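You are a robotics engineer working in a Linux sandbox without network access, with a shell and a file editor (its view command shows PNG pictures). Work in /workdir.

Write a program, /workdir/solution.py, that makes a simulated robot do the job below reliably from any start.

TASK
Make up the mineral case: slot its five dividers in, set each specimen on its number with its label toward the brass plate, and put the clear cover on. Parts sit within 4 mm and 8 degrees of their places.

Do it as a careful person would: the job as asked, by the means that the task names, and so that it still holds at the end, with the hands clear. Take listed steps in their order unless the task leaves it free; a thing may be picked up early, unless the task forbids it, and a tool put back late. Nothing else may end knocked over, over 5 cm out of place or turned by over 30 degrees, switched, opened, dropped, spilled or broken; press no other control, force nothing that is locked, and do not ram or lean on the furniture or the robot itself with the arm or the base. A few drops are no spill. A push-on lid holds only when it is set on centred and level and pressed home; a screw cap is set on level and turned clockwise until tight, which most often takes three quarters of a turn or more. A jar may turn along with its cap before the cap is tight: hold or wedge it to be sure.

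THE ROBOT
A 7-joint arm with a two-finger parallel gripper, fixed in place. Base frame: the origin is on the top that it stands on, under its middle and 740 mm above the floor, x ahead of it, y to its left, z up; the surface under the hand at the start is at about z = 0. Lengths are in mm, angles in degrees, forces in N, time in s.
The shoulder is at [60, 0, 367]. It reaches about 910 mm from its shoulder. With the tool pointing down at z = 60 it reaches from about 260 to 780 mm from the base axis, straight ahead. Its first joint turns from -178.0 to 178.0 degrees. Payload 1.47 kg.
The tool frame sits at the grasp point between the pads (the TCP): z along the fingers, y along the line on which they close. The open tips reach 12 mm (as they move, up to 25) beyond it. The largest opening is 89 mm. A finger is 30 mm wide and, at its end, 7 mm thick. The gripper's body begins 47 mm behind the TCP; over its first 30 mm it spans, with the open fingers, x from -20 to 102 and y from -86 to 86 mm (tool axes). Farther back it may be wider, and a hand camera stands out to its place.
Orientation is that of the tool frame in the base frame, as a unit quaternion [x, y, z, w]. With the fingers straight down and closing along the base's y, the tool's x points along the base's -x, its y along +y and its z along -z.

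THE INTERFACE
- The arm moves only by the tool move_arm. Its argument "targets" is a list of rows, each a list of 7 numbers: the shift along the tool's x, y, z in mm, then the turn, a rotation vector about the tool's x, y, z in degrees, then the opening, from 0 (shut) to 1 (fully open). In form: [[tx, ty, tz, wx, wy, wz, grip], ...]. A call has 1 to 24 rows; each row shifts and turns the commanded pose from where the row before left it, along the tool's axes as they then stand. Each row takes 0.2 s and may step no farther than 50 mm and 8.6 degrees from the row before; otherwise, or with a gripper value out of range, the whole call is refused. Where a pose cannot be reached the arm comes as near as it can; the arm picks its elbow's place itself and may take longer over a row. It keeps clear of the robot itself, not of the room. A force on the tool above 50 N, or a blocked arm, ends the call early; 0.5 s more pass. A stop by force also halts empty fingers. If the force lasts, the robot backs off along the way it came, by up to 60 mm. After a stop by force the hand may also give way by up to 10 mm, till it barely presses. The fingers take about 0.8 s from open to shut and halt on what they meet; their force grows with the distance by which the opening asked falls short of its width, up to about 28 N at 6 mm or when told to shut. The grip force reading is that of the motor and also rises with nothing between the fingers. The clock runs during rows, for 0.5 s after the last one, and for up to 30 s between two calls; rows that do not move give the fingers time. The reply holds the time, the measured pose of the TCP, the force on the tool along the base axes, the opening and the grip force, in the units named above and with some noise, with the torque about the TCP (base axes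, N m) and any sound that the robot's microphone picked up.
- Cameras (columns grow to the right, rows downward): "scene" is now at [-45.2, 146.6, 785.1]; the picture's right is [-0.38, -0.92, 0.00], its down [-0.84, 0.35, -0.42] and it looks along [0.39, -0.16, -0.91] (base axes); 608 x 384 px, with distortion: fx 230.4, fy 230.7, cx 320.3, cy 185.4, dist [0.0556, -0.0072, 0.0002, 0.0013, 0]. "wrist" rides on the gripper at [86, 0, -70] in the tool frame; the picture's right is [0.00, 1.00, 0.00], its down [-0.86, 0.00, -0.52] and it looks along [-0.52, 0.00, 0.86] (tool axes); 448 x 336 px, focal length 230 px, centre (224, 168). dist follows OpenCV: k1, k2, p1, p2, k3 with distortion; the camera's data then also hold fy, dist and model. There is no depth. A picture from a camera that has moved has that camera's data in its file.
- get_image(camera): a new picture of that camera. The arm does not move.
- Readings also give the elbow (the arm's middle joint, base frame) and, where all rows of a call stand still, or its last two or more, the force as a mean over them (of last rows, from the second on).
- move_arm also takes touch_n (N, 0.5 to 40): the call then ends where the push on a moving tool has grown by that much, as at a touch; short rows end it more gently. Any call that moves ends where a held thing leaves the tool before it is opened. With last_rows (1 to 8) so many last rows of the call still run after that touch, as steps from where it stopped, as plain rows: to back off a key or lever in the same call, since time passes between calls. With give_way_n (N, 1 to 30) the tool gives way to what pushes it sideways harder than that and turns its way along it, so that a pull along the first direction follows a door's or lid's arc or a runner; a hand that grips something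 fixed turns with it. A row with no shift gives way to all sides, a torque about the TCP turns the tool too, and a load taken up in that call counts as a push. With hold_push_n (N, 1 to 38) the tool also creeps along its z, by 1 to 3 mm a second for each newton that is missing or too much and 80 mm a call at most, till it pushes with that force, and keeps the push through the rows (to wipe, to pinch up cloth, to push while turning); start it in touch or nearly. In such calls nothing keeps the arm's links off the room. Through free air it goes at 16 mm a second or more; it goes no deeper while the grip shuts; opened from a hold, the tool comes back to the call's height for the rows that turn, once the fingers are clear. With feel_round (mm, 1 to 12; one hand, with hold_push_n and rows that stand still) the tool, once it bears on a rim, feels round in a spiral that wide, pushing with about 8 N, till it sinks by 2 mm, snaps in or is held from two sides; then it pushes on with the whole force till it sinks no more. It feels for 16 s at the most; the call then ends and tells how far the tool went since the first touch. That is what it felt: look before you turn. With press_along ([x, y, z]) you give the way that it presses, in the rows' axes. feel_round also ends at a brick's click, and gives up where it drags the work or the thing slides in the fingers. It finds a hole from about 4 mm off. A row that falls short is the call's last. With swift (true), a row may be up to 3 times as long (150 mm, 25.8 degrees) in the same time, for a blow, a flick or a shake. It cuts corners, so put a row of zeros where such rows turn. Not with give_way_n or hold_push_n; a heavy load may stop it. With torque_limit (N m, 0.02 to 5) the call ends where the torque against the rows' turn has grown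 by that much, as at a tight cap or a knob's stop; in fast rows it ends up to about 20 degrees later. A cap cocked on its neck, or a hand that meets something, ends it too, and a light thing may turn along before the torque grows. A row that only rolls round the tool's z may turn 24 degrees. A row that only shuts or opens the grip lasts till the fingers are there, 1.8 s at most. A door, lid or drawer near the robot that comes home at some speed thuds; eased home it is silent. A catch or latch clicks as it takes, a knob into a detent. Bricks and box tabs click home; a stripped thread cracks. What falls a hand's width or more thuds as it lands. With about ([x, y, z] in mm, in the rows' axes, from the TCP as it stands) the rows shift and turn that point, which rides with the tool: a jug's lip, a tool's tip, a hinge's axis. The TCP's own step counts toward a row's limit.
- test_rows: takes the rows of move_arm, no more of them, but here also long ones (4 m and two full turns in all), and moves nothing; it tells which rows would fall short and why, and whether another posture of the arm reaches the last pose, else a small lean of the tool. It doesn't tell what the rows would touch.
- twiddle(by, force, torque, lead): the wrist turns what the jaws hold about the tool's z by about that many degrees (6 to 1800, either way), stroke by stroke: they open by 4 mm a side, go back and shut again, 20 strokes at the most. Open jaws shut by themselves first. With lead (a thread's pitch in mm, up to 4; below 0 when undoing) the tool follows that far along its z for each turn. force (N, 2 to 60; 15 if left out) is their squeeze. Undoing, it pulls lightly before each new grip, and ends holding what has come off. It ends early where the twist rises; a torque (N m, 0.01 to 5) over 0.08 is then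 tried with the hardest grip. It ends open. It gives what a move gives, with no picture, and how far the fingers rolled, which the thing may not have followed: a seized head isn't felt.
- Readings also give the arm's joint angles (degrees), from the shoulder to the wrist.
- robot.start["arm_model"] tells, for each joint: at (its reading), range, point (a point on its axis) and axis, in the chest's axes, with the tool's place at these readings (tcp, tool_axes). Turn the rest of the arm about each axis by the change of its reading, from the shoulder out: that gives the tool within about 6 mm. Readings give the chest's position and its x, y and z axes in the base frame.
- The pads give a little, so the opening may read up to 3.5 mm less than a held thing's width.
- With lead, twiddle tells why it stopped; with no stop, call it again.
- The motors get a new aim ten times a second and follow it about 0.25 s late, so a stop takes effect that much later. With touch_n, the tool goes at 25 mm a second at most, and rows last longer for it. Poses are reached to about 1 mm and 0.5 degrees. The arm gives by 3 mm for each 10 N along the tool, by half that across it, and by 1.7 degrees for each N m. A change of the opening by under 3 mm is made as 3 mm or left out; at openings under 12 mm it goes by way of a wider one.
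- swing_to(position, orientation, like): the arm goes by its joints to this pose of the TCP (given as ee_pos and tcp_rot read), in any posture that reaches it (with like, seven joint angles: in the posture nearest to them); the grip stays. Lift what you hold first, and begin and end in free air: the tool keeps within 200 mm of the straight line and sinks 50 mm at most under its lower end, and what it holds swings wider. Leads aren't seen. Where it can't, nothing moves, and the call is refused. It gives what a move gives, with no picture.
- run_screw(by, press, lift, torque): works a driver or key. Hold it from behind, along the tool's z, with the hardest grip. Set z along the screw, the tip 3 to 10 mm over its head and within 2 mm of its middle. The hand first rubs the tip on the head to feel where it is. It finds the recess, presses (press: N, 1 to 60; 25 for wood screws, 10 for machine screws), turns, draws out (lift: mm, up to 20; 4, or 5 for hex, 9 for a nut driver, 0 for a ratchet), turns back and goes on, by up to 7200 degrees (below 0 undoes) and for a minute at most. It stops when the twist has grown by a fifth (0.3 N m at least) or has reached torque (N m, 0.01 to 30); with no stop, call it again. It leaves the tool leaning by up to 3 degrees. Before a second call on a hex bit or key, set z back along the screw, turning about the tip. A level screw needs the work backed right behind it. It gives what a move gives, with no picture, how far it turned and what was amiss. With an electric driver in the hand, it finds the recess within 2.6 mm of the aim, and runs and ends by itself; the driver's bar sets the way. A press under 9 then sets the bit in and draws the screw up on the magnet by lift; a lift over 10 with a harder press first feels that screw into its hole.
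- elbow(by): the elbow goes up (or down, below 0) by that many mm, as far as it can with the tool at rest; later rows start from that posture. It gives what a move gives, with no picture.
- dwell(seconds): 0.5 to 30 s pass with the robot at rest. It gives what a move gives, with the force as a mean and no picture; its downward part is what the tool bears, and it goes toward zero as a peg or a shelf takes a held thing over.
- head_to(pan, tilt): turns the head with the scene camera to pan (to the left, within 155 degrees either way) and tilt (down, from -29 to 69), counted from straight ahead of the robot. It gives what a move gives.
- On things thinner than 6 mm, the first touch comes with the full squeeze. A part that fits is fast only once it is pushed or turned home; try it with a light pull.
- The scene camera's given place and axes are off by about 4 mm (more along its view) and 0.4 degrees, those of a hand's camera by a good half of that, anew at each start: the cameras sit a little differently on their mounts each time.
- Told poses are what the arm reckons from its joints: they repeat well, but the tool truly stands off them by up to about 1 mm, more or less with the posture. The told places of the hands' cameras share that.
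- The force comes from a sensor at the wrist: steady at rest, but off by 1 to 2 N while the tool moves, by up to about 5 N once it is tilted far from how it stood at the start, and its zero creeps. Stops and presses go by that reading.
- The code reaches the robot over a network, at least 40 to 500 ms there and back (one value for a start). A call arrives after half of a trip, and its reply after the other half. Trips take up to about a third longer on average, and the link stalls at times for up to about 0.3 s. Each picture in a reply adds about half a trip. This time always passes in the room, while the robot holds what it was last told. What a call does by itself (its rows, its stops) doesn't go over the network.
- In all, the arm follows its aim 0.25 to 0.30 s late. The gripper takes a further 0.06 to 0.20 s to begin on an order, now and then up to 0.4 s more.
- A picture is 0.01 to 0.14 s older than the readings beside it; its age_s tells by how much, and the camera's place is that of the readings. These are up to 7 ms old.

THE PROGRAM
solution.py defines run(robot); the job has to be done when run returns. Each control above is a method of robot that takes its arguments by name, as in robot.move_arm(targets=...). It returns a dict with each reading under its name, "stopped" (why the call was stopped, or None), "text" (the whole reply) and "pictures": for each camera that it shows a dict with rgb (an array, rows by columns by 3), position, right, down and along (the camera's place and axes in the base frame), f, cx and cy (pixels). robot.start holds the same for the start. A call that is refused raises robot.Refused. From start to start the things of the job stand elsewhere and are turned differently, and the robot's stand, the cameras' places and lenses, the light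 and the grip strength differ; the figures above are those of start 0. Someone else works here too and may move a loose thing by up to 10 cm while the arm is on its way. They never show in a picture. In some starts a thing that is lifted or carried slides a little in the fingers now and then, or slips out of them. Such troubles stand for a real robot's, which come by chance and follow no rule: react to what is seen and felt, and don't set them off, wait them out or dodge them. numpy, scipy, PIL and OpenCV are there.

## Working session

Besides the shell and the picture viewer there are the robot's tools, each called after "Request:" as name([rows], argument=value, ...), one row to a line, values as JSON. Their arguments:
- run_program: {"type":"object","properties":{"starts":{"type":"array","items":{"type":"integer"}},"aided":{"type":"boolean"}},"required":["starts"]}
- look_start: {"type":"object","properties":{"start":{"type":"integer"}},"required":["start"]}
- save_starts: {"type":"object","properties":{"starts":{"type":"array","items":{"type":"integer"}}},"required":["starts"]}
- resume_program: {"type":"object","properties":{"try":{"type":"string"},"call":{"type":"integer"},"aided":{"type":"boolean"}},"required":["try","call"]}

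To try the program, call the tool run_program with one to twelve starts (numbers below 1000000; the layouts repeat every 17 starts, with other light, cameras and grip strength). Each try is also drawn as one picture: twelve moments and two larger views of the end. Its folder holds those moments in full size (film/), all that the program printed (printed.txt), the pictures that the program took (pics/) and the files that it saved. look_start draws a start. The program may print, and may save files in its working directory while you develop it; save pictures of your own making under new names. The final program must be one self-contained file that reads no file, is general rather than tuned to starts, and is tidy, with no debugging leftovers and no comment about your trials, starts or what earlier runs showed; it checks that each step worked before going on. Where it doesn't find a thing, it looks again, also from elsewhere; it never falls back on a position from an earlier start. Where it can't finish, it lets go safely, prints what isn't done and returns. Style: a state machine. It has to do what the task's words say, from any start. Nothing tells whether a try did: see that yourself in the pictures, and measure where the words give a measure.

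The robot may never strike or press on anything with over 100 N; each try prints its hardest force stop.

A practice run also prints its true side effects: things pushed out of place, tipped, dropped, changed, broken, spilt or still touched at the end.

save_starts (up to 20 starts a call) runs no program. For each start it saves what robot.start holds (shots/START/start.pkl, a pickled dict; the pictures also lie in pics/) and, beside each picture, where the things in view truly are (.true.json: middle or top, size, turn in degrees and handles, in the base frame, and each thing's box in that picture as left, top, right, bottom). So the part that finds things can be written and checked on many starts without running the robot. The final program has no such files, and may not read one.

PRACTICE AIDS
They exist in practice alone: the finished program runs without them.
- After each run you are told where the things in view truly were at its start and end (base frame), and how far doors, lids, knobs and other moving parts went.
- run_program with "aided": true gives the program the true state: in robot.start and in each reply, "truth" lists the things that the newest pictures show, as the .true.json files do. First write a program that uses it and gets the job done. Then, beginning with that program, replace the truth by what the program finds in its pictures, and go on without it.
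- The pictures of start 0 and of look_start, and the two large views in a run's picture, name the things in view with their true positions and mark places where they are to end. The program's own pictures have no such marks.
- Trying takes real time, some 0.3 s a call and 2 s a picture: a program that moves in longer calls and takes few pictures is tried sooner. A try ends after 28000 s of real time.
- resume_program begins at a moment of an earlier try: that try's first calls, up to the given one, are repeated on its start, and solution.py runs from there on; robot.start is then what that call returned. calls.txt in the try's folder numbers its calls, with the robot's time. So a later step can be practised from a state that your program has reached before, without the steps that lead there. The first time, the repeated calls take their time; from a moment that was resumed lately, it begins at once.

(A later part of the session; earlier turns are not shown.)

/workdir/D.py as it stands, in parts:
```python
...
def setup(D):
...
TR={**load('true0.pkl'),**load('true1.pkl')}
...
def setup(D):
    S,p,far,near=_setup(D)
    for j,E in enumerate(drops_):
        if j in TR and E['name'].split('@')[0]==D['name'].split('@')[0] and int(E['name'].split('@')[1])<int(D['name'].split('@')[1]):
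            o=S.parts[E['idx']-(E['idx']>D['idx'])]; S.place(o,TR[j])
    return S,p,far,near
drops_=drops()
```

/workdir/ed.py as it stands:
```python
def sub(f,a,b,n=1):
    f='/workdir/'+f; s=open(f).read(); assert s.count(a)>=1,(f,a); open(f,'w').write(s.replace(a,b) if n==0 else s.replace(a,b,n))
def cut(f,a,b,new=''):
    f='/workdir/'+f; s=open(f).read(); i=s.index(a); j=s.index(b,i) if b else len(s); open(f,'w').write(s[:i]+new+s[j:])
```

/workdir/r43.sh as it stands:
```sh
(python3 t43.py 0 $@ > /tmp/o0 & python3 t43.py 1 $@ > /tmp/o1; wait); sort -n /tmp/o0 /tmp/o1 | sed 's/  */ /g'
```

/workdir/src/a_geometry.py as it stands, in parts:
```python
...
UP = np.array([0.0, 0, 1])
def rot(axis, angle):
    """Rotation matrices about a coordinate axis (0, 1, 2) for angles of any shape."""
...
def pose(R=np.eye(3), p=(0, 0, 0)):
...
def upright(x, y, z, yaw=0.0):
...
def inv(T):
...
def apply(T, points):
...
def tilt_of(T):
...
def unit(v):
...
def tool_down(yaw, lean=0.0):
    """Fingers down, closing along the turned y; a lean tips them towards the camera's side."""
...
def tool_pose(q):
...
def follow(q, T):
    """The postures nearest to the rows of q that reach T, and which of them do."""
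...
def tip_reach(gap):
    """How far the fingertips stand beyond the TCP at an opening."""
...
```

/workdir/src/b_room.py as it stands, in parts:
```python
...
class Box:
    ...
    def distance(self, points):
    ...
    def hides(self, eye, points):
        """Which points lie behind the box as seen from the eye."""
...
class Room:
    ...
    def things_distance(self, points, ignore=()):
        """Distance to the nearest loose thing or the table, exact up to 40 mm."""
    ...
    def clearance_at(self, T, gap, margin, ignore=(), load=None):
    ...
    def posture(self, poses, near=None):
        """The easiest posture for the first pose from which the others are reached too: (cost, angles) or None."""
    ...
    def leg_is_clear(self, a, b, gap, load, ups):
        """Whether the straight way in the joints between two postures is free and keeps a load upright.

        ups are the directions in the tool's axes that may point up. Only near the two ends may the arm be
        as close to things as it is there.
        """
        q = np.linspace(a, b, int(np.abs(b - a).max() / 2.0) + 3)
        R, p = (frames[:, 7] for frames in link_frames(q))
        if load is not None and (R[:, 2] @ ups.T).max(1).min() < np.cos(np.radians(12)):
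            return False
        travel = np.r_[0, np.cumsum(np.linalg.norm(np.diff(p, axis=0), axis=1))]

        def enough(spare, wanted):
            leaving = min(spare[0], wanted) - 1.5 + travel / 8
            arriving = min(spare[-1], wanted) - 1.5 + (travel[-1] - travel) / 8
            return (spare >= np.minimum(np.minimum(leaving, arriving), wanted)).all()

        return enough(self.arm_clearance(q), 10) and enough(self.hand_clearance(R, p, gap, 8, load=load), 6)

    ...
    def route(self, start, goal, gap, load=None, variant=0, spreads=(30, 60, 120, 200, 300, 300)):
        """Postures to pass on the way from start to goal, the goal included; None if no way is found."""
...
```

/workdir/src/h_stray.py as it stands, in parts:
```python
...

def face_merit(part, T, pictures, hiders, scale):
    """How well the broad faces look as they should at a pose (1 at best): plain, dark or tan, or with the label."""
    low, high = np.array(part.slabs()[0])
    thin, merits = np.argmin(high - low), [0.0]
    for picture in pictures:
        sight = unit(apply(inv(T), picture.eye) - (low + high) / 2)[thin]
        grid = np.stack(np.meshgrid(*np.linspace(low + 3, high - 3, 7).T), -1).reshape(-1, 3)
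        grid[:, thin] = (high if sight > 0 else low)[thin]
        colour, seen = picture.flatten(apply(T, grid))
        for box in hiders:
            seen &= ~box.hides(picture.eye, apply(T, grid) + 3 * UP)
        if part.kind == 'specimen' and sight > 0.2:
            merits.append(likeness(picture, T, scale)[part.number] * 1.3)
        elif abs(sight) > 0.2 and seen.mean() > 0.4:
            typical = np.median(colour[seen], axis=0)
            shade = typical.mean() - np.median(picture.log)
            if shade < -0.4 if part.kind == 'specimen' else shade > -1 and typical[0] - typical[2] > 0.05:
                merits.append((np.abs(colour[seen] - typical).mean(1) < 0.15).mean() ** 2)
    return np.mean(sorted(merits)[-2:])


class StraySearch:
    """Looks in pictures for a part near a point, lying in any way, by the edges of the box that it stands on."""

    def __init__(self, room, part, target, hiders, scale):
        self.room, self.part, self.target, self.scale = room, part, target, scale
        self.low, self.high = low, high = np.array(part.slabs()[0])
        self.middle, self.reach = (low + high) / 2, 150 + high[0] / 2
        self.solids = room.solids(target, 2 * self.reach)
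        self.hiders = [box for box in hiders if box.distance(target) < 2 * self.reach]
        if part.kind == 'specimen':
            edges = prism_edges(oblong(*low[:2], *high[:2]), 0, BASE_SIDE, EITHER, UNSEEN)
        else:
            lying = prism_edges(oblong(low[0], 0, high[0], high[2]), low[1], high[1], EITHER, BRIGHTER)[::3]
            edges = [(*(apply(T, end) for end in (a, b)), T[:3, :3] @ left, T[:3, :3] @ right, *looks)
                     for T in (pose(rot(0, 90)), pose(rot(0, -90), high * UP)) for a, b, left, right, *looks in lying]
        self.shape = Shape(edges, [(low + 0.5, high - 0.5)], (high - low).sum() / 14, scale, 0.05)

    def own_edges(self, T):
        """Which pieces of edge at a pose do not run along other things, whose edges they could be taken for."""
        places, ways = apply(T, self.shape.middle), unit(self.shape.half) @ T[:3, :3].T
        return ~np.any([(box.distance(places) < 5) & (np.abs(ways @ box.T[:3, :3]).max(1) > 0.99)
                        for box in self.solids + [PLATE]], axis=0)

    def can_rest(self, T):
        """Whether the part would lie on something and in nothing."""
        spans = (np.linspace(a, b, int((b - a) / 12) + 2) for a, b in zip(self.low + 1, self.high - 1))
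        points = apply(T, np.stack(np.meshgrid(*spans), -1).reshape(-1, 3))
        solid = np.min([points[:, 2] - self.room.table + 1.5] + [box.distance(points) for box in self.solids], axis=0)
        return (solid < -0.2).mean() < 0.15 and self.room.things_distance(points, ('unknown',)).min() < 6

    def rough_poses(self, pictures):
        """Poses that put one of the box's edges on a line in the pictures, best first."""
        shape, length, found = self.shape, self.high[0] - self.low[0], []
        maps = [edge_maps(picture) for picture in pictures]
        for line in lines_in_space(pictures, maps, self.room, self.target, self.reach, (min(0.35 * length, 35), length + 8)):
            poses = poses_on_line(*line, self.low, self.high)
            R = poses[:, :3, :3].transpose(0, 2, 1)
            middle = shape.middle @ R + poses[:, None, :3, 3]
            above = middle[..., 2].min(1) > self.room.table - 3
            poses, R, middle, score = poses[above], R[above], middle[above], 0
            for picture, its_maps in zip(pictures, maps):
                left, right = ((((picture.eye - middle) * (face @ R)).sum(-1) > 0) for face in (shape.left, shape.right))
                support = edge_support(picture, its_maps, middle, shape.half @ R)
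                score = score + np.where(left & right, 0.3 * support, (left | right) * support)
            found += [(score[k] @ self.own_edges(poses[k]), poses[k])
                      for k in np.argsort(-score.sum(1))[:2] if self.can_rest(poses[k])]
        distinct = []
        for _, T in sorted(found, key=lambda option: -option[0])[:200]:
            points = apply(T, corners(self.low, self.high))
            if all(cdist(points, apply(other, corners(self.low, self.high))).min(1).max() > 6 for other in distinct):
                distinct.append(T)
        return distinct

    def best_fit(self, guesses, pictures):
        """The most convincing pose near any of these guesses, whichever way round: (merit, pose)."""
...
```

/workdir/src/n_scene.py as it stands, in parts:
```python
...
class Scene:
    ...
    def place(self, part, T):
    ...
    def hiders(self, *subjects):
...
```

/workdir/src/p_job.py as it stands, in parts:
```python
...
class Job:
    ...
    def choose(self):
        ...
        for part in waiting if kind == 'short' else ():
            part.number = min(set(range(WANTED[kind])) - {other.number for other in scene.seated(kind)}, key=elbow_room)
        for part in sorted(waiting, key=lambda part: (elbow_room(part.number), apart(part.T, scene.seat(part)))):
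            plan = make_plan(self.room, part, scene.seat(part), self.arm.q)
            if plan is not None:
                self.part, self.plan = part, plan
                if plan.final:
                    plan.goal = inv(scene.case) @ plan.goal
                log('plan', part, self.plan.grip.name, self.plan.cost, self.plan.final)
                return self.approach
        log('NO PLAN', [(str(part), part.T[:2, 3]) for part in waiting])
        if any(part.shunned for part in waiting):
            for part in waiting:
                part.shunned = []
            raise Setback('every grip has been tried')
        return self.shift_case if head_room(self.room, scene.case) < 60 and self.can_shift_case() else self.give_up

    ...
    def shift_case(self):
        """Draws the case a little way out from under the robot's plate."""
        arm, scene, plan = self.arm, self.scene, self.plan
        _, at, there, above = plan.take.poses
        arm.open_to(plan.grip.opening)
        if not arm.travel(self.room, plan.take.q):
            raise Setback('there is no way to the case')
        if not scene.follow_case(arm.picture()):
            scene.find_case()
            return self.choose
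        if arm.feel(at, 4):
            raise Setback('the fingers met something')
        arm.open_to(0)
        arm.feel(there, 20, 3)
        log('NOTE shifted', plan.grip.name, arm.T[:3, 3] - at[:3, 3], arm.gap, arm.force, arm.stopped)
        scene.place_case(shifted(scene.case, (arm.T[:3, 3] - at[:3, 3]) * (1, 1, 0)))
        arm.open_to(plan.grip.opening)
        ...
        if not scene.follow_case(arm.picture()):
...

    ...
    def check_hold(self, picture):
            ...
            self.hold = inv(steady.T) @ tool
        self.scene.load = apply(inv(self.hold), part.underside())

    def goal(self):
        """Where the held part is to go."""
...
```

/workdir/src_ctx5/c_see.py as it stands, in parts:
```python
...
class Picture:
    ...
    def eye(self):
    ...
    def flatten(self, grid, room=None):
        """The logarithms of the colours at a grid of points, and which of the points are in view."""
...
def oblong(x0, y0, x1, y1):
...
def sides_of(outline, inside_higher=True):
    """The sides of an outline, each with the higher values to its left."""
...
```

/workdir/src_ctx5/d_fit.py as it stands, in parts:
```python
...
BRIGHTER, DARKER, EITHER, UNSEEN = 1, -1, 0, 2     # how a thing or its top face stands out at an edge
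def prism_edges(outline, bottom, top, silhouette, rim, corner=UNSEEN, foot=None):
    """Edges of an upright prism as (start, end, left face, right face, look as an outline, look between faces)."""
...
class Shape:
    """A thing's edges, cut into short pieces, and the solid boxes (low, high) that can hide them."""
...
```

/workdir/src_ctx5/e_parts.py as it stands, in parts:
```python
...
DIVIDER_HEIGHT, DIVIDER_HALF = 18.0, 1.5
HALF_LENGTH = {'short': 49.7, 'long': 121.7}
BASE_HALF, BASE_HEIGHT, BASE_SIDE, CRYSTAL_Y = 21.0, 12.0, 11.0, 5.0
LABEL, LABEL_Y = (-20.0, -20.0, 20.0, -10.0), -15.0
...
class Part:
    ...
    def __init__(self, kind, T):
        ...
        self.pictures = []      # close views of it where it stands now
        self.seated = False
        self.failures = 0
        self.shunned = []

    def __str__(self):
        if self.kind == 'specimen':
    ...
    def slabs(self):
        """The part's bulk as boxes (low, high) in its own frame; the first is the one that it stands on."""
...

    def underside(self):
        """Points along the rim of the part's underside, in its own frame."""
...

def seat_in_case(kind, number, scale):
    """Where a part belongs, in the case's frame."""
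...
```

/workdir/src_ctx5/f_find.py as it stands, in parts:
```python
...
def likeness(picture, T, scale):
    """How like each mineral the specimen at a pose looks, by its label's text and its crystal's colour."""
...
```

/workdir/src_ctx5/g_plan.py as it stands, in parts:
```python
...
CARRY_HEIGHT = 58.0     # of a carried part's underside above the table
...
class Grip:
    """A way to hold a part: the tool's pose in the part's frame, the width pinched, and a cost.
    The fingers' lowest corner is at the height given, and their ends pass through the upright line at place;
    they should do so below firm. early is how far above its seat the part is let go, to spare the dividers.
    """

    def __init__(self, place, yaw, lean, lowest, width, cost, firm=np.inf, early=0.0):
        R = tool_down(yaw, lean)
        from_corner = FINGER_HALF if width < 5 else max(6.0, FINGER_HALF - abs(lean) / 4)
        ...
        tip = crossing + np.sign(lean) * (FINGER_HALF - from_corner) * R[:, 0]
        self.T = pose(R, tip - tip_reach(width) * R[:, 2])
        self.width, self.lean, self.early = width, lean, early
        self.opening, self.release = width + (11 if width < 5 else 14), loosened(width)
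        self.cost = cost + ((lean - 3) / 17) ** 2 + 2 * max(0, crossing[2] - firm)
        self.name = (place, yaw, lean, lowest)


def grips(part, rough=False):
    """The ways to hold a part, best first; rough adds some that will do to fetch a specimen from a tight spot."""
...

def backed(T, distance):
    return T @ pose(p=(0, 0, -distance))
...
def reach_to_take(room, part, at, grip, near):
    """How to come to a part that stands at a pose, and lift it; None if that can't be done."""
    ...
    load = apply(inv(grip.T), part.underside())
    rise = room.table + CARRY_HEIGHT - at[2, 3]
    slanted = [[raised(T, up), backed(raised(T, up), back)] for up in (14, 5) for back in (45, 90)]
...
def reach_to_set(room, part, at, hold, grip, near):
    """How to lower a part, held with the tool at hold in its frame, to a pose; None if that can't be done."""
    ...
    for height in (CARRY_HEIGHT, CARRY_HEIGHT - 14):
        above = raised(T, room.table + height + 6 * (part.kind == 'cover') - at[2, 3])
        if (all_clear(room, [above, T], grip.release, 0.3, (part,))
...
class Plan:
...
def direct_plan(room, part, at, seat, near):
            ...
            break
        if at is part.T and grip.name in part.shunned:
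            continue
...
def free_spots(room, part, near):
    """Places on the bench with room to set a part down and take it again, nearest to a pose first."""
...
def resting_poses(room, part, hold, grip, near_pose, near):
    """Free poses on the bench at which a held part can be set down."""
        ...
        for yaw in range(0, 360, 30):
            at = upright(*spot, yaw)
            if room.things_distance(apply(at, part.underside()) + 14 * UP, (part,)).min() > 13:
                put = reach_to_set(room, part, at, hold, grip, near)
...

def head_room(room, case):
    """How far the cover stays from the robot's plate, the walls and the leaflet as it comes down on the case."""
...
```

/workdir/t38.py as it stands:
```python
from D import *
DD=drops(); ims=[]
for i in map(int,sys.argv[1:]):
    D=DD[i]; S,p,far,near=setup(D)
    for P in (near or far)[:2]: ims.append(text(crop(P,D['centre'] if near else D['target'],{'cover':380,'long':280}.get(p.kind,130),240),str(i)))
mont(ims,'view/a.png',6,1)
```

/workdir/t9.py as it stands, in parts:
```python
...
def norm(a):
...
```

```bash
cd /workdir && cat > e_.py <<'E'
from ed import *
sub('D.py',"o=S.parts[E['idx']-(E['idx']>D['idx'])];","o=min([o for o in S.parts if o.kind==E['kind']],key=lambda o:np.linalg.norm(o.T[:2,3]-E['centre'][:2]));")
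cut('src/h_stray.py','def face_merit(','class StraySearch','''def notch_contrast(kind, T, picture, scale):
    """How much better a divider's notches show where they should be than at its other edge (from -1 to 1)."""
    places, height = NOTCHES[kind]
    grid = [[[(x + along, 0, z) for along in np.arange(-9, 9.1, 0.5)] for x in places] for z in (height, DIVIDER_HEIGHT - height)]
    colour, seen = picture.flatten(apply(T, scale * np.array(grid)))
    odd = np.abs(colour - np.median(colour, axis=2, keepdims=True)).mean(3) * seen.all((0, 2))[:, None]
    there, opposite = odd.mean(1)[:, 10:-10].max(1)
    return (there - opposite) / (there + opposite + 0.05)


def face_merit(part, T, pictures, hiders, scale):
    """How well the broad faces look as they should at a pose (about 1 at best): labelled, dark, or tan and notched."""
    low, high = np.array(part.slabs()[0])
    thin, merits = np.argmin(high - low), [0.0]
    for picture in pictures:
        sight = unit(apply(inv(T), picture.eye) - (low + high) / 2)[thin]
        spans = list(np.linspace(low + 3, high - 3, 7).T)
        spans[thin] = (high if sight > 0 else low)[thin]
        grid = apply(T, np.stack(np.meshgrid(*spans), -1).reshape(-1, 3))
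        colour, seen = picture.flatten(grid)
        for box in hiders:
            seen &= ~box.hides(picture.eye, grid + 3 * UP)
        if part.kind == 'specimen' and sight > 0.2:
            merits.append(likeness(picture, T, scale)[part.number] * 1.3)
        elif abs(sight) > 0.2 and seen.mean() > 0.4:
            typical = np.median(colour[seen], axis=0)
            plain = (np.abs(colour[seen] - typical).mean(1) < 0.15).mean() ** 2
            if part.kind == 'specimen':
                merits.append(plain * (typical.mean() < np.median(picture.log) - 0.4))
            else:
                merits.append(0.6 * plain * (typical[0] > typical[2] + 0.05) + 0.6 * notch_contrast(part.kind, T, picture, scale))
    return np.mean(sorted(merits)[-2:])


''')
cut('src/h_stray.py',"        if part.kind == 'specimen':\n            edges = prism","    def own_edges",'''        inner, top = (UNSEEN, BASE_SIDE) if part.kind == 'specimen' else (EITHER, high[2])
        edges = prism_edges(oblong(*low[:2], *high[:2]), 0, top, EITHER, inner, inner)
        self.shape = Shape([(*edge[:5], inner) for edge in edges], [(low + 0.5, high - 0.5)], (high - low).sum() / 14, scale, 0.05)

''')
sub('src/e_parts.py',"BASE_HALF, BASE_HEIGHT","NOTCHES = {'short': ((0,), 14), 'long': ((-72, -24, 24, 72), 4)}    # their places along a divider, and a height in them\nBASE_HALF, BASE_HEIGHT")
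E
python3 e_.py; time bash r43.sh | awk '/XX/ || /case/ || /long/ || /short/'
```

```text
0 short case 82 rank 0 good 1.29 bad 0.99 then 1.27 err 1.1 2 0 2+3s 
1 short pegs 71 rank 0 good 1.40 bad 0.78 then 1.38 err 1.2 1 0 2+3s 
2 short bench 0 rank 0 good 1.24 bad 0.82 then 1.23 err 0.6 0 0 1+3s 
3 long pegs 116 rank 1 good 1.25 bad 1.07 then 1.25 err 2.5 -10 0 3+2s 
8 short case 91 rank 0 good 1.06 bad 0.55 then 1.11 err 0.7 1 0 2+2s 
9 short pegs 90 rank 0 good 1.20 bad 0.79 then 1.21 err 0.7 -0 0 1+2s 
10 short bench 0 rank 0 good 1.01 bad 0.80 then 1.06 err 0.6 1 0 1+2s 
11 long pegs 90 rank 0 good 1.18 bad 1.13 then 1.21 err 0.5 2 0 2+2s 
16 short case 81 rank 0 good 1.25 bad 0.81 then 1.22 err 1.1 2 0 2+2s 
17 short pegs 90 rank 0 good 1.30 bad 0.95 then 1.29 err 1.3 -1 0 2+2s 
18 short bench 90 rank 0 good 1.35 bad 0.71 then 1.33 err 0.9 -0 0 1+2s 
19 long bench 0 rank 0 good 1.17 bad 0.91 then 1.17 err 1.1 0 0 1+2s 
24 short case 90 rank 2 good 0.91 bad 0.75 then 0.93 err 0.6 0 0 1+3s 
25 short pegs 91 rank 2 good 1.18 bad 0.99 then 1.16 err 0.5 1 0 1+2s 
26 short case 91 rank 0 good 1.24 bad 0.79 then 1.23 err 0.2 2 0 1+2s 
27 short pegs 90 rank 0 good 1.24 bad 0.80 then 1.25 err 0.5 -1 0 1+2s 
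28 short bench 90 rank 0 good 1.25 bad 0.53 then 1.25 err 0.5 -2 0 0+2s 
29 long bench 90 rank 0 good 1.26 bad 1.10 then 1.25 err 0.7 0 0 1+2s 
34 specimen case 7 rank 10 good 0.84 bad 0.67 then 0.97 err 2.2 2 -0 3+4s 
36 specimen case 0 rank 17 good 0.92 bad 0.59 then 0.98 err 2.6 1 -0 5+3s 
37 specimen case 117 rank None good 0.00 bad 0.76 then 0.58 err 109.7 -105 0 6+3s XX
38 specimen case 47 rank 15 good 1.13 bad 0.70 then 1.23 err 1.1 1 10 6+3s 
40 specimen case 93 rank None good 0.00 bad 0.81 then 0.00 6+4s XX
41 specimen case 114 rank 0 good 1.35 bad 0.72 then 1.33 err 0.4 0 0 5+3s 
42 specimen case 116 rank None good 0.00 bad 0.64 then 0.00 5+4s XX
44 specimen case 147 rank 0 good 1.31 bad 1.21 then 1.29 err 1.5 -1 0 5+3s 
45 specimen case 0 rank 4 good 1.07 bad 0.72 then 1.16 err 1.0 1 -0 5+4s 
48 specimen case 36 rank 4 good 1.14 bad 0.74 then 1.23 err 1.2 1 -7 3+3s 
50 specimen case 38 rank 3 good 0.95 bad 0.70 then 0.96 err 0.4 -0 -4 6+4s 
51 specimen case 76 rank 0 good 1.02 bad 0.70 then 1.19 err 0.8 1 0 7+4s 
real	2m46.022s
user	4m59.963s
sys	0m1.840s
```

```bash
cd /workdir && sed -i 's/H\[:6\]/H[:12]/' t44.py && python3 t44.py 37 40 42
```

```text
37 True own 1.00 111 [(55, 7), (97, 14), (107, 10), (110, 8)] merit at true 0.94 [-0.96 33.72 29.7 ]
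40 True own 0.93 104 [(25, 4)] merit at true 1.14 [-42.77  35.77  33.75]
42 True own 1.00 111 [(30, 2)] merit at true 1.07 [-33.77   5.51  40.06]
```

View /workdir/view/a.png

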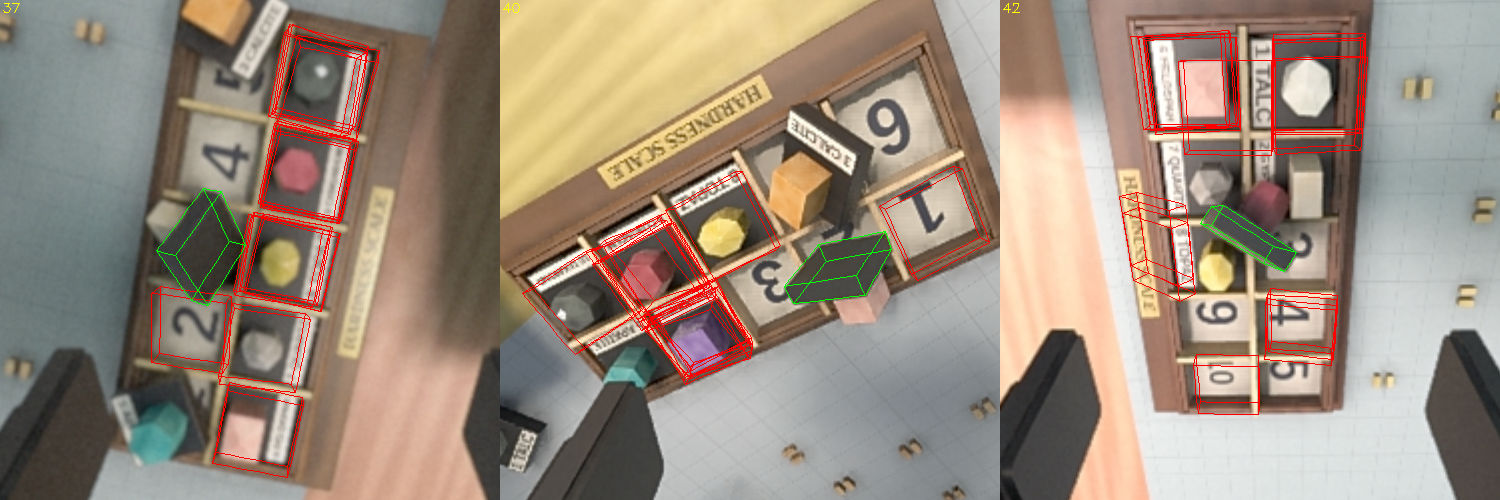

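```bash
cd /workdir && cat > e_.py <<'E'
from ed import *
sub('src/h_stray.py',"(box.distance(places) < 5)","(box.distance(places) < 18)")
sub('src/h_stray.py',"and self.room.things_distance(points, ('unknown',)).min() < 6","and abs(self.room.things_distance(points, ('unknown',)).min()) < 7")
sub('src/h_stray.py',"score[k] @ self.own_edges(poses[k])","score[k] @ np.where(self.own_edges(poses[k]), 1, 0.25)")
E
python3 e_.py; time bash r43.sh | awk '/XX/ || /case/ || !/rank 0/'
```

```text
0 short case 82 rank 0 good 1.29 bad 0.78 then 1.27 err 1.1 2 0 2+3s 
3 long pegs 116 rank 1 good 1.25 bad 1.08 then 1.25 err 2.5 -10 0 3+3s 
8 short case 91 rank 0 good 1.02 bad 0.48 then 1.07 err 0.7 1 0 1+2s 
16 short case 81 rank 0 good 1.25 bad 0.78 then 1.22 err 1.1 2 0 2+1s 
24 short case 90 rank 2 good 0.91 bad 0.65 then 0.93 err 0.6 0 0 2+2s 
25 short pegs 91 rank 2 good 1.18 bad 0.89 then 1.16 err 0.5 1 0 1+2s 
26 short case 91 rank 0 good 1.24 bad 0.78 then 1.23 err 0.2 2 0 1+2s 
34 specimen case 7 rank 5 good 0.84 bad 0.59 then 0.97 err 2.2 2 -0 3+4s 
36 specimen case 0 rank 6 good 0.89 bad 0.51 then 0.94 err 2.6 1 -0 5+3s 
37 specimen case 117 rank None good 0.00 bad 0.54 then 0.56 err 97.9 -32 0 6+4s XX
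38 specimen case 47 rank 7 good 1.13 bad 0.59 then 1.23 err 1.1 1 10 6+4s 
40 specimen case 93 rank 5 good 0.98 bad 0.58 then 1.18 err 1.0 0 0 5+4s 
41 specimen case 114 rank 0 good 1.35 bad 0.84 then 1.33 err 0.4 0 0 5+3s 
42 specimen case 116 rank 6 good 1.07 bad 0.53 then 1.02 err 1.2 1 0 5+4s 
44 specimen case 147 rank 0 good 1.31 bad 1.21 then 1.29 err 1.5 -1 0 5+3s 
45 specimen case 0 rank 1 good 1.05 bad 0.57 then 1.14 err 1.0 1 -0 5+4s 
48 specimen case 36 rank 3 good 1.14 bad 0.55 then 1.23 err 1.2 1 -7 4+4s 
50 specimen case 38 rank 2 good 0.96 bad 0.57 then 0.96 err 0.4 -0 -4 6+4s 
51 specimen case 76 rank 0 good 1.02 bad 0.52 then 1.19 err 0.8 1 0 7+4s 
real	2m42.827s
user	4m54.861s
sys	0m1.803s
```

```bash
cd /workdir && cat > e_.py <<'E'
from ed import *
import re
# parts
cut('src/e_parts.py','    def underside(self):','def seat_in_case','''    def outline(self):
        """Points in the part's frame that may meet things on its way: round its underside, or all round if it has fallen."""
        rims = [[(x, y, z) for x, y in oblong(*low[:2], *high[:2])] for low, high in self.slabs() for z in (low[2], high[2])]
        sides = [side for rim in (rims if self.fallen else rims[:1]) for side in sides_of(np.array(rim))]
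        return np.vstack([np.linspace(a, b, int(np.linalg.norm(b - a) / 22) + 1, endpoint=False) for a, b in sides])

    def lowest(self, T):
        return apply(T, self.outline())[:, 2].min()


''')
sub('src/e_parts.py','''        self.seated = False
        self.failures = 0
        self.shunned = []
''','''        self.seated = False
        self.fallen = False     # whether it lies otherwise than upright on the bench or in its seat
        self.failures = 0
        self.shunned = []       # grips that have not worked
''')
for f in ('g_plan','p_job'): sub('src/%s.py'%f,'.underside()','.outline()',0)
# room
sub('src/b_room.py','''        ups are the directions in the tool's axes that may point up. Only near the two ends may the arm be
        as close to things as it is there.''','''        ups are the directions in the tool's axes that point up before and after the whole way. Only near the
        two ends may the arm be as close to things as it is there.''')
sub('src/b_room.py','''(R[:, 2] @ ups.T).max(1).min() < np.cos(np.radians(12)):''','''cdist(R[:, 2], ups).min(1).max() > max(0.21, 0.8 * cdist(ups, ups).max()):''')
# plan
sub('src/g_plan.py','''to spare the dividers.
    """

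    def __init__(self, place, yaw, lean, lowest, width, cost, firm=np.inf, early=0.0):''','''to spare the dividers.
    On a fallen part all this holds in another frame, and rest tells how the part is turned when it is set down.
    """

    def __init__(self, place, yaw, lean, lowest, width, cost, firm=np.inf, early=0.0, frame=np.eye(4), rest=np.eye(3)):''')
sub('src/g_plan.py','''        self.T = pose(R, tip - tip_reach(width) * R[:, 2])
        self.width, self.lean, self.early = width, lean, early''','''        self.T = frame @ pose(R, tip - tip_reach(width) * R[:, 2])
        self.place, self.lean, self.width, self.early, self.rest = place, lean, width, early, rest''')
sub('src/g_plan.py','''        self.name = (place, yaw, lean, lowest)
''','''
    def is_among(self, others):
        return any(np.abs((self.T - other.T) * (20, 20, 20, 1)).max() < 4 for other in others)
''')
sub('src/g_plan.py','''def backed(T, distance):''','''def stray_grips(part):
    """The ways to hold a fallen part, best first.

    A toppled specimen is taken by two sides of its base and set down tipped: so little that it comes to stand,
    or else on its side. A divider that lies flat is taken by its edges.
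    """
    ways = grips(part, rough=True) if tilt_of(part.T) < 55 else []
    if part.kind == 'specimen':
        ways += [Grip((0, 0), 0, 0, -7, 2 * BASE_HALF, cost + x / 12 + ((side * (lean - tip) - 10) / 20) ** 2,
                      frame=upright(0, 0, BASE_HEIGHT / 2, yaw) @ pose(rot(1, side * lean), (side * x, 0, 0)),
                      rest=rot(1, -side * tip) @ rot(2, -yaw))
                 for yaw in range(0, 360, 90) for side in (1, -1) for x in (6, 12, 18)
                 for tip, cost in ((28, 0), (38, 1.5), (100, 18)) for lean in range(tip - 20, tip + 66, 7)]
    elif part.kind in HALF_LENGTH:
        places = np.r_[0, 8, np.arange(18, HALF_LENGTH[part.kind], 12)]
        ways += [Grip((x, 0), yaw, lean, 2, DIVIDER_HEIGHT, 4 + abs(x) / 8 + 8 * (abs(x) > 8 or lean != 0),
                      frame=pose(rot(0, roll), (0, 0, DIVIDER_HEIGHT / 2)), rest=rot(0, -roll))
                 for x in np.union1d(places, -places) for yaw in (0, 180) for roll in (90, -90) for lean in (0, 20, -20, 40)]
    for grip in ways:
        T = part.T @ grip.T
        grip.cost += ((180 - tilt_of(T)) / 20) ** 2 + 12 * T[2, 1] ** 2
    return sorted((grip for grip in ways if tilt_of(part.T @ grip.T) > 114), key=lambda grip: grip.cost)


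def backed(T, distance):''')
sub('src/g_plan.py',"rise = room.table + CARRY_HEIGHT - at[2, 3]","rise = room.table + CARRY_HEIGHT - part.lowest(at)")
sub('src/g_plan.py',"(part.kind == 'cover') - at[2, 3])","(part.kind == 'cover') - part.lowest(at))")
sub('src/g_plan.py',"grip.name in part.shunned","grip.is_among(part.shunned)",0)
sub('src/g_plan.py','''            at = upright(*spot, yaw)
''','''            at = upright(*spot, yaw) @ pose(grip.rest, -part.lowest(pose(grip.rest)) * UP)
''')
sub('src/g_plan.py','''def head_room(room, case):''','''def plan_to_right(room, part, near):
    """A plan that brings a fallen part to a free spot on the bench, as upright as may be; or None."""
    for spare in (None, 7):
        for grip in stray_grips(part):
            grip.opening = grip.opening if spare is None else max(grip.width + spare, grip.release)
            take = None if grip.is_among(part.shunned) else reach_to_take(room, part, part.T, grip, near)
            rest = pose(grip.rest, apply(room.bench, (0, -60, -part.lowest(pose(grip.rest)))))
            if take and room.clearance_at(rest @ grip.T, grip.release, 0.3, (*room.things, 'pegs')) > -np.inf:
                for at in resting_poses(room, part, grip.T, grip, part.T, take.q):
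                    return Plan(grip.cost + take.cost, grip, take, at, False)
    return None


def tipping_posture(room, part, hold, near):
    """A posture over a free spot in which the fingers point a little upward, the held divider's top edge uppermost."""
    sideways = pose(rot(0, -115 * np.sign(hold[2, 1])))
    load, options = apply(inv(hold), part.outline()), []
    for spot in free_spots(room, part, tool_pose(near))[:6]:
        for height in (240, 300, 360):
            for yaw in range(0, 360, 30):
                T = pose(tool_down(yaw), spot + height * UP) @ sideways
                best = room.posture([T], near) if room.clearance_at(T, 30, 20, load=load) > 0 else None
                options += [(best[0] + height / 60, best[1])] if best else []
    return [q for _, q in sorted(options, key=lambda option: option[0])]


def head_room(room, case):''')
sub('src/p_job.py',"self.plan.grip.name, self.plan.cost","self.plan.grip.place, self.plan.grip.lean, self.plan.grip.width, self.plan.cost")
sub('src/p_job.py',"'NOTE shifted', plan.grip.name,","'NOTE shifted',")
sub('src/p_job.py',"grip.name","grip",0)
E
python3 e_.py; cat > t45.py <<'E'
from D import *
import os
# oriented poses of the drops, then plans to right them
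f='/workdir/fallen%s.pkl'%sys.argv[1]; P=load(f) if os.path.exists(f) else {}
for i,D in enumerate(drops_):
    if D['kind']=='cover' or i%2!=int(sys.argv[1]) or (D['tilt']==0 and D['where']!='case'): continue
    S,p,far,near=setup(D)
    if i not in P: P[i]=StraySearch(S.room,p,D['target'],S.hiders(),S.scale).best_fit([TR[i]],far+near[:3])[1]
    p.fallen=True; S.parts.append(p); S.place(p,P[i]); t0=time.time(); q=load(D['state'])['q']
    pl=plan_to_right(S.room,p,q); t1=time.time(); s=''
    if pl:
        g=pl.grip; s='cost %.0f w %.0f x %.0f take %.0f put %.0f rest %.0f open %.0f'%(pl.cost,g.width,g.place[0],180-tilt_of(p.T@g.T),180-tilt_of(pl.goal@g.T),tilt_of(pl.goal),g.opening-g.width)
        del S.room.things[p]; lifted=follow(pl.take.q,pl.take.poses[-1])[0][0]; load_=apply(inv(g.T),p.outline())
        if g.width==18 and p.kind!='specimen':
            Q=tipping_posture(S.room,p,g.T,lifted); T=tool_pose(Q[0]); s+=' tip n%d z%.0f up %.2f %.2f'%(len(Q),T[2,3],T[2,2],(T@inv(g.T))[2,2]); goal=Q[0]
        else: goal=reach_to_set(S.room,p,pl.goal,g.T,g,lifted).q
        w=S.room.route(lifted,goal,g.width,load_); s+=' route %s'%(w and len(w))
    print(i,p.kind,D['where'],D['tilt'],s,'%.0f+%.0fs'%(t1-t0,time.time()-t1),flush=True)
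pickle.dump(P,open(f,'wb'))
E
sed 's/t43/t45/g' r43.sh > r45.sh; time bash r45.sh
```

```text
0 short case 82 cost 9 w 18 x -0 take 12 put 0 rest 90 open 14 tip n151 z233 up 0.42 0.91 route 1 0+0s
1 short pegs 71 cost 8 w 18 x -0 take 22 put 0 rest 90 open 14 tip n151 z233 up 0.42 0.91 route 4 0+1s
3 long pegs 116 cost 19 w 18 x 18 take 25 put 20 rest 90 open 7 tip n97 z233 up 0.42 0.91 route 2 0+1s
4 specimen topple 113 cost 9 w 42 x 0 take 32 put 43 rest 38 open 14 route 1 0+0s
7 specimen topple 127 cost 11 w 42 x 0 take 40 put 50 rest 38 open 14 route 1 0+0s
8 short case 91 cost 5 w 18 x -0 take 9 put 0 rest 90 open 14 tip n112 z239 up 0.42 0.91 route 1 0+0s
9 short pegs 90 cost 19 w 18 x -30 take 20 put 20 rest 90 open 14 tip n108 z239 up 0.42 0.91 route 3 0+1s
11 long pegs 90 cost 17 w 18 x -30 take 2 put 0 rest 90 open 14 tip n75 z239 up 0.42 0.91 route 2 0+4s
13 specimen topple 116 cost 9 w 42 x 0 take 36 put 43 rest 38 open 14 route 1 0+0s
15 specimen topple 114 cost 10 w 42 x 0 take 33 put 43 rest 38 open 14 route 2 0+0s
16 short case 81 cost 5 w 18 x -0 take 12 put 0 rest 90 open 14 tip n145 z240 up 0.42 0.91 route 1 0+0s
17 short pegs 90 cost 15 w 18 x -0 take 20 put 20 rest 90 open 14 tip n142 z240 up 0.42 0.91 route 2 0+0s
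18 short bench 90 cost 4 w 18 x -0 take 0 put 0 rest 90 open 14 tip n151 z240 up 0.42 0.91 route 2 0+0s
21 specimen topple 127 cost 12 w 42 x 0 take 32 put 57 rest 38 open 14 route 1 0+0s
22 specimen pegs 10 cost 0 w 18 x 0 take 1 put 10 rest 0 open 14 route 1 0+0s
23 specimen topple 127 0+0s
24 short case 90 cost 5 w 18 x -0 take 0 put 0 rest 90 open 14 tip n130 z237 up 0.42 0.91 route 2 0+0s
25 short pegs 91 cost 17 w 18 x -18 take 23 put 20 rest 90 open 14 tip n126 z237 up 0.42 0.91 route 2 0+0s
26 short case 91 cost 14 w 18 x -0 take 10 put 20 rest 90 open 14 tip n120 z233 up 0.42 0.91 route 4 0+0s
27 short pegs 90 cost 5 w 18 x 8 take 1 put 0 rest 90 open 14 tip n129 z233 up 0.42 0.91 route 2 0+0s
28 short bench 90 cost 5 w 18 x -0 take 2 put 0 rest 90 open 14 tip n110 z233 up 0.42 0.91 route 3 0+1s
29 long bench 90 cost 5 w 18 x 0 take 0 put 0 rest 90 open 14 tip n56 z233 up 0.42 0.91 route 3 0+0s
30 specimen topple 116 cost 10 w 42 x 0 take 34 put 43 rest 38 open 14 route 1 0+0s
32 specimen pegs 6 cost 1 w 22 x 0 take 6 put 0 rest 0 open 14 route 1 0+0s
34 specimen case 7 cost 1 w 21 x 0 take 2 put 10 rest 0 open 14 route 1 0+0s
36 specimen case 0 cost 8 w 20 x 0 take 1 put 0 rest 0 open 14 route 2 0+0s
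37 specimen case 117 cost 35 w 42 x 0 take 34 put 22 rest 100 open 14 route 3 0+2s
38 specimen case 47 cost 6 w 42 x 0 take 22 put 22 rest 28 open 14 route 1 0+0s
39 specimen topple 116 cost 10 w 42 x 0 take 28 put 50 rest 38 open 14 route 1 0+0s
40 specimen case 93 cost 11 w 42 x 0 take 39 put 36 rest 28 open 14 route 1 0+0s
41 specimen case 114 cost 11 w 42 x 0 take 33 put 43 rest 38 open 14 route 2 0+0s
42 specimen case 116 cost 10 w 42 x 0 take 36 put 43 rest 38 open 14 route 1 0+0s
43 specimen topple 104 cost 8 w 42 x 0 take 29 put 36 rest 38 open 14 route 2 0+0s
44 specimen case 147 cost 32 w 42 x 0 take 18 put 64 rest 100 open 7 route 1 1+0s
45 specimen case 0 cost 2 w 28 x 0 take 1 put 0 rest 0 open 14 route 1 0+0s
46 specimen topple 123 cost 11 w 42 x 0 take 35 put 50 rest 38 open 14 route 1 0+0s
48 specimen case 36 cost 8 w 20 x 0 take 32 put 10 rest 0 open 14 route 1 0+0s
50 specimen case 38 cost 6 w 42 x 0 take 11 put 8 rest 28 open 14 route 1 0+0s
51 specimen case 76 1+0s
52 specimen topple 110 cost 8 w 42 x 0 take 30 put 43 rest 38 open 14 route 1 0+0s
real	0m19.334s
user	0m31.500s
sys	0m0.486s
```

```bash
cd /workdir && cat > e_.py <<'E'
from ed import *
cut('src/g_plan.py',"            rest = pose(grip.rest, apply(","    return None\n\n\ndef tipping","""            for at in resting_poses(room, part, grip.T, grip, part.T, take.q) if take else ():
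                return Plan(grip.cost + take.cost, grip, take, at, False)
""")
E
python3 e_.py; python3 t38.py 23 51 44 37 3 9; cat > t46.py <<'E'
from D import *
import collections
P={**load('fallen0.pkl'),**load('fallen1.pkl')}
for i in map(int,sys.argv[1:]):
    D=drops_[i]; S,p,far,near=setup(D); p.fallen=True; S.parts.append(p); S.place(p,P[i]); q=load(D['state'])['q']; c=collections.Counter(); best=-99
    for g in stray_grips(p):
        T=p.T@g.T; cl=S.room.clearance_at(T,g.width+7,1.5,(p,)); best=max(best,cl); g.opening=g.width+7
        c['blocked' if cl<0 else 'noreach' if not reach_to_take(S.room,p,p.T,g,q) else 'ok']+=1
    print(i,p.T[:3,3],p.T[2,:3],apply(inv(S.room.bench),p.T[:3,3]),c,best)
E
python3 t46.py 23 51 44 37
```

```text
23 [ 92.   386.77  23.13] [ 0.01  0.79 -0.61] [-568.7   -10.92   23.63] Counter({'blocked': 204}) -11.486847237336832
51 [245.13 344.61  32.32] [-0.89 -0.39  0.23] [-14.47 -65.59  33.1 ] Counter({'blocked': 300}) -1.626046045248799
44 [ 180.52 -146.51   22.99] [-0.   -0.55 -0.83] [ -72.48 -156.1    30.05] Counter({'blocked': 201, 'noreach': 6, 'ok': 3}) 6.722625714359353
37 [286.93 134.15  31.42] [-0.56 -0.68 -0.47] [  3.79 -83.72  38.12] Counter({'blocked': 268, 'ok': 2}) 1.0777610803267885
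```

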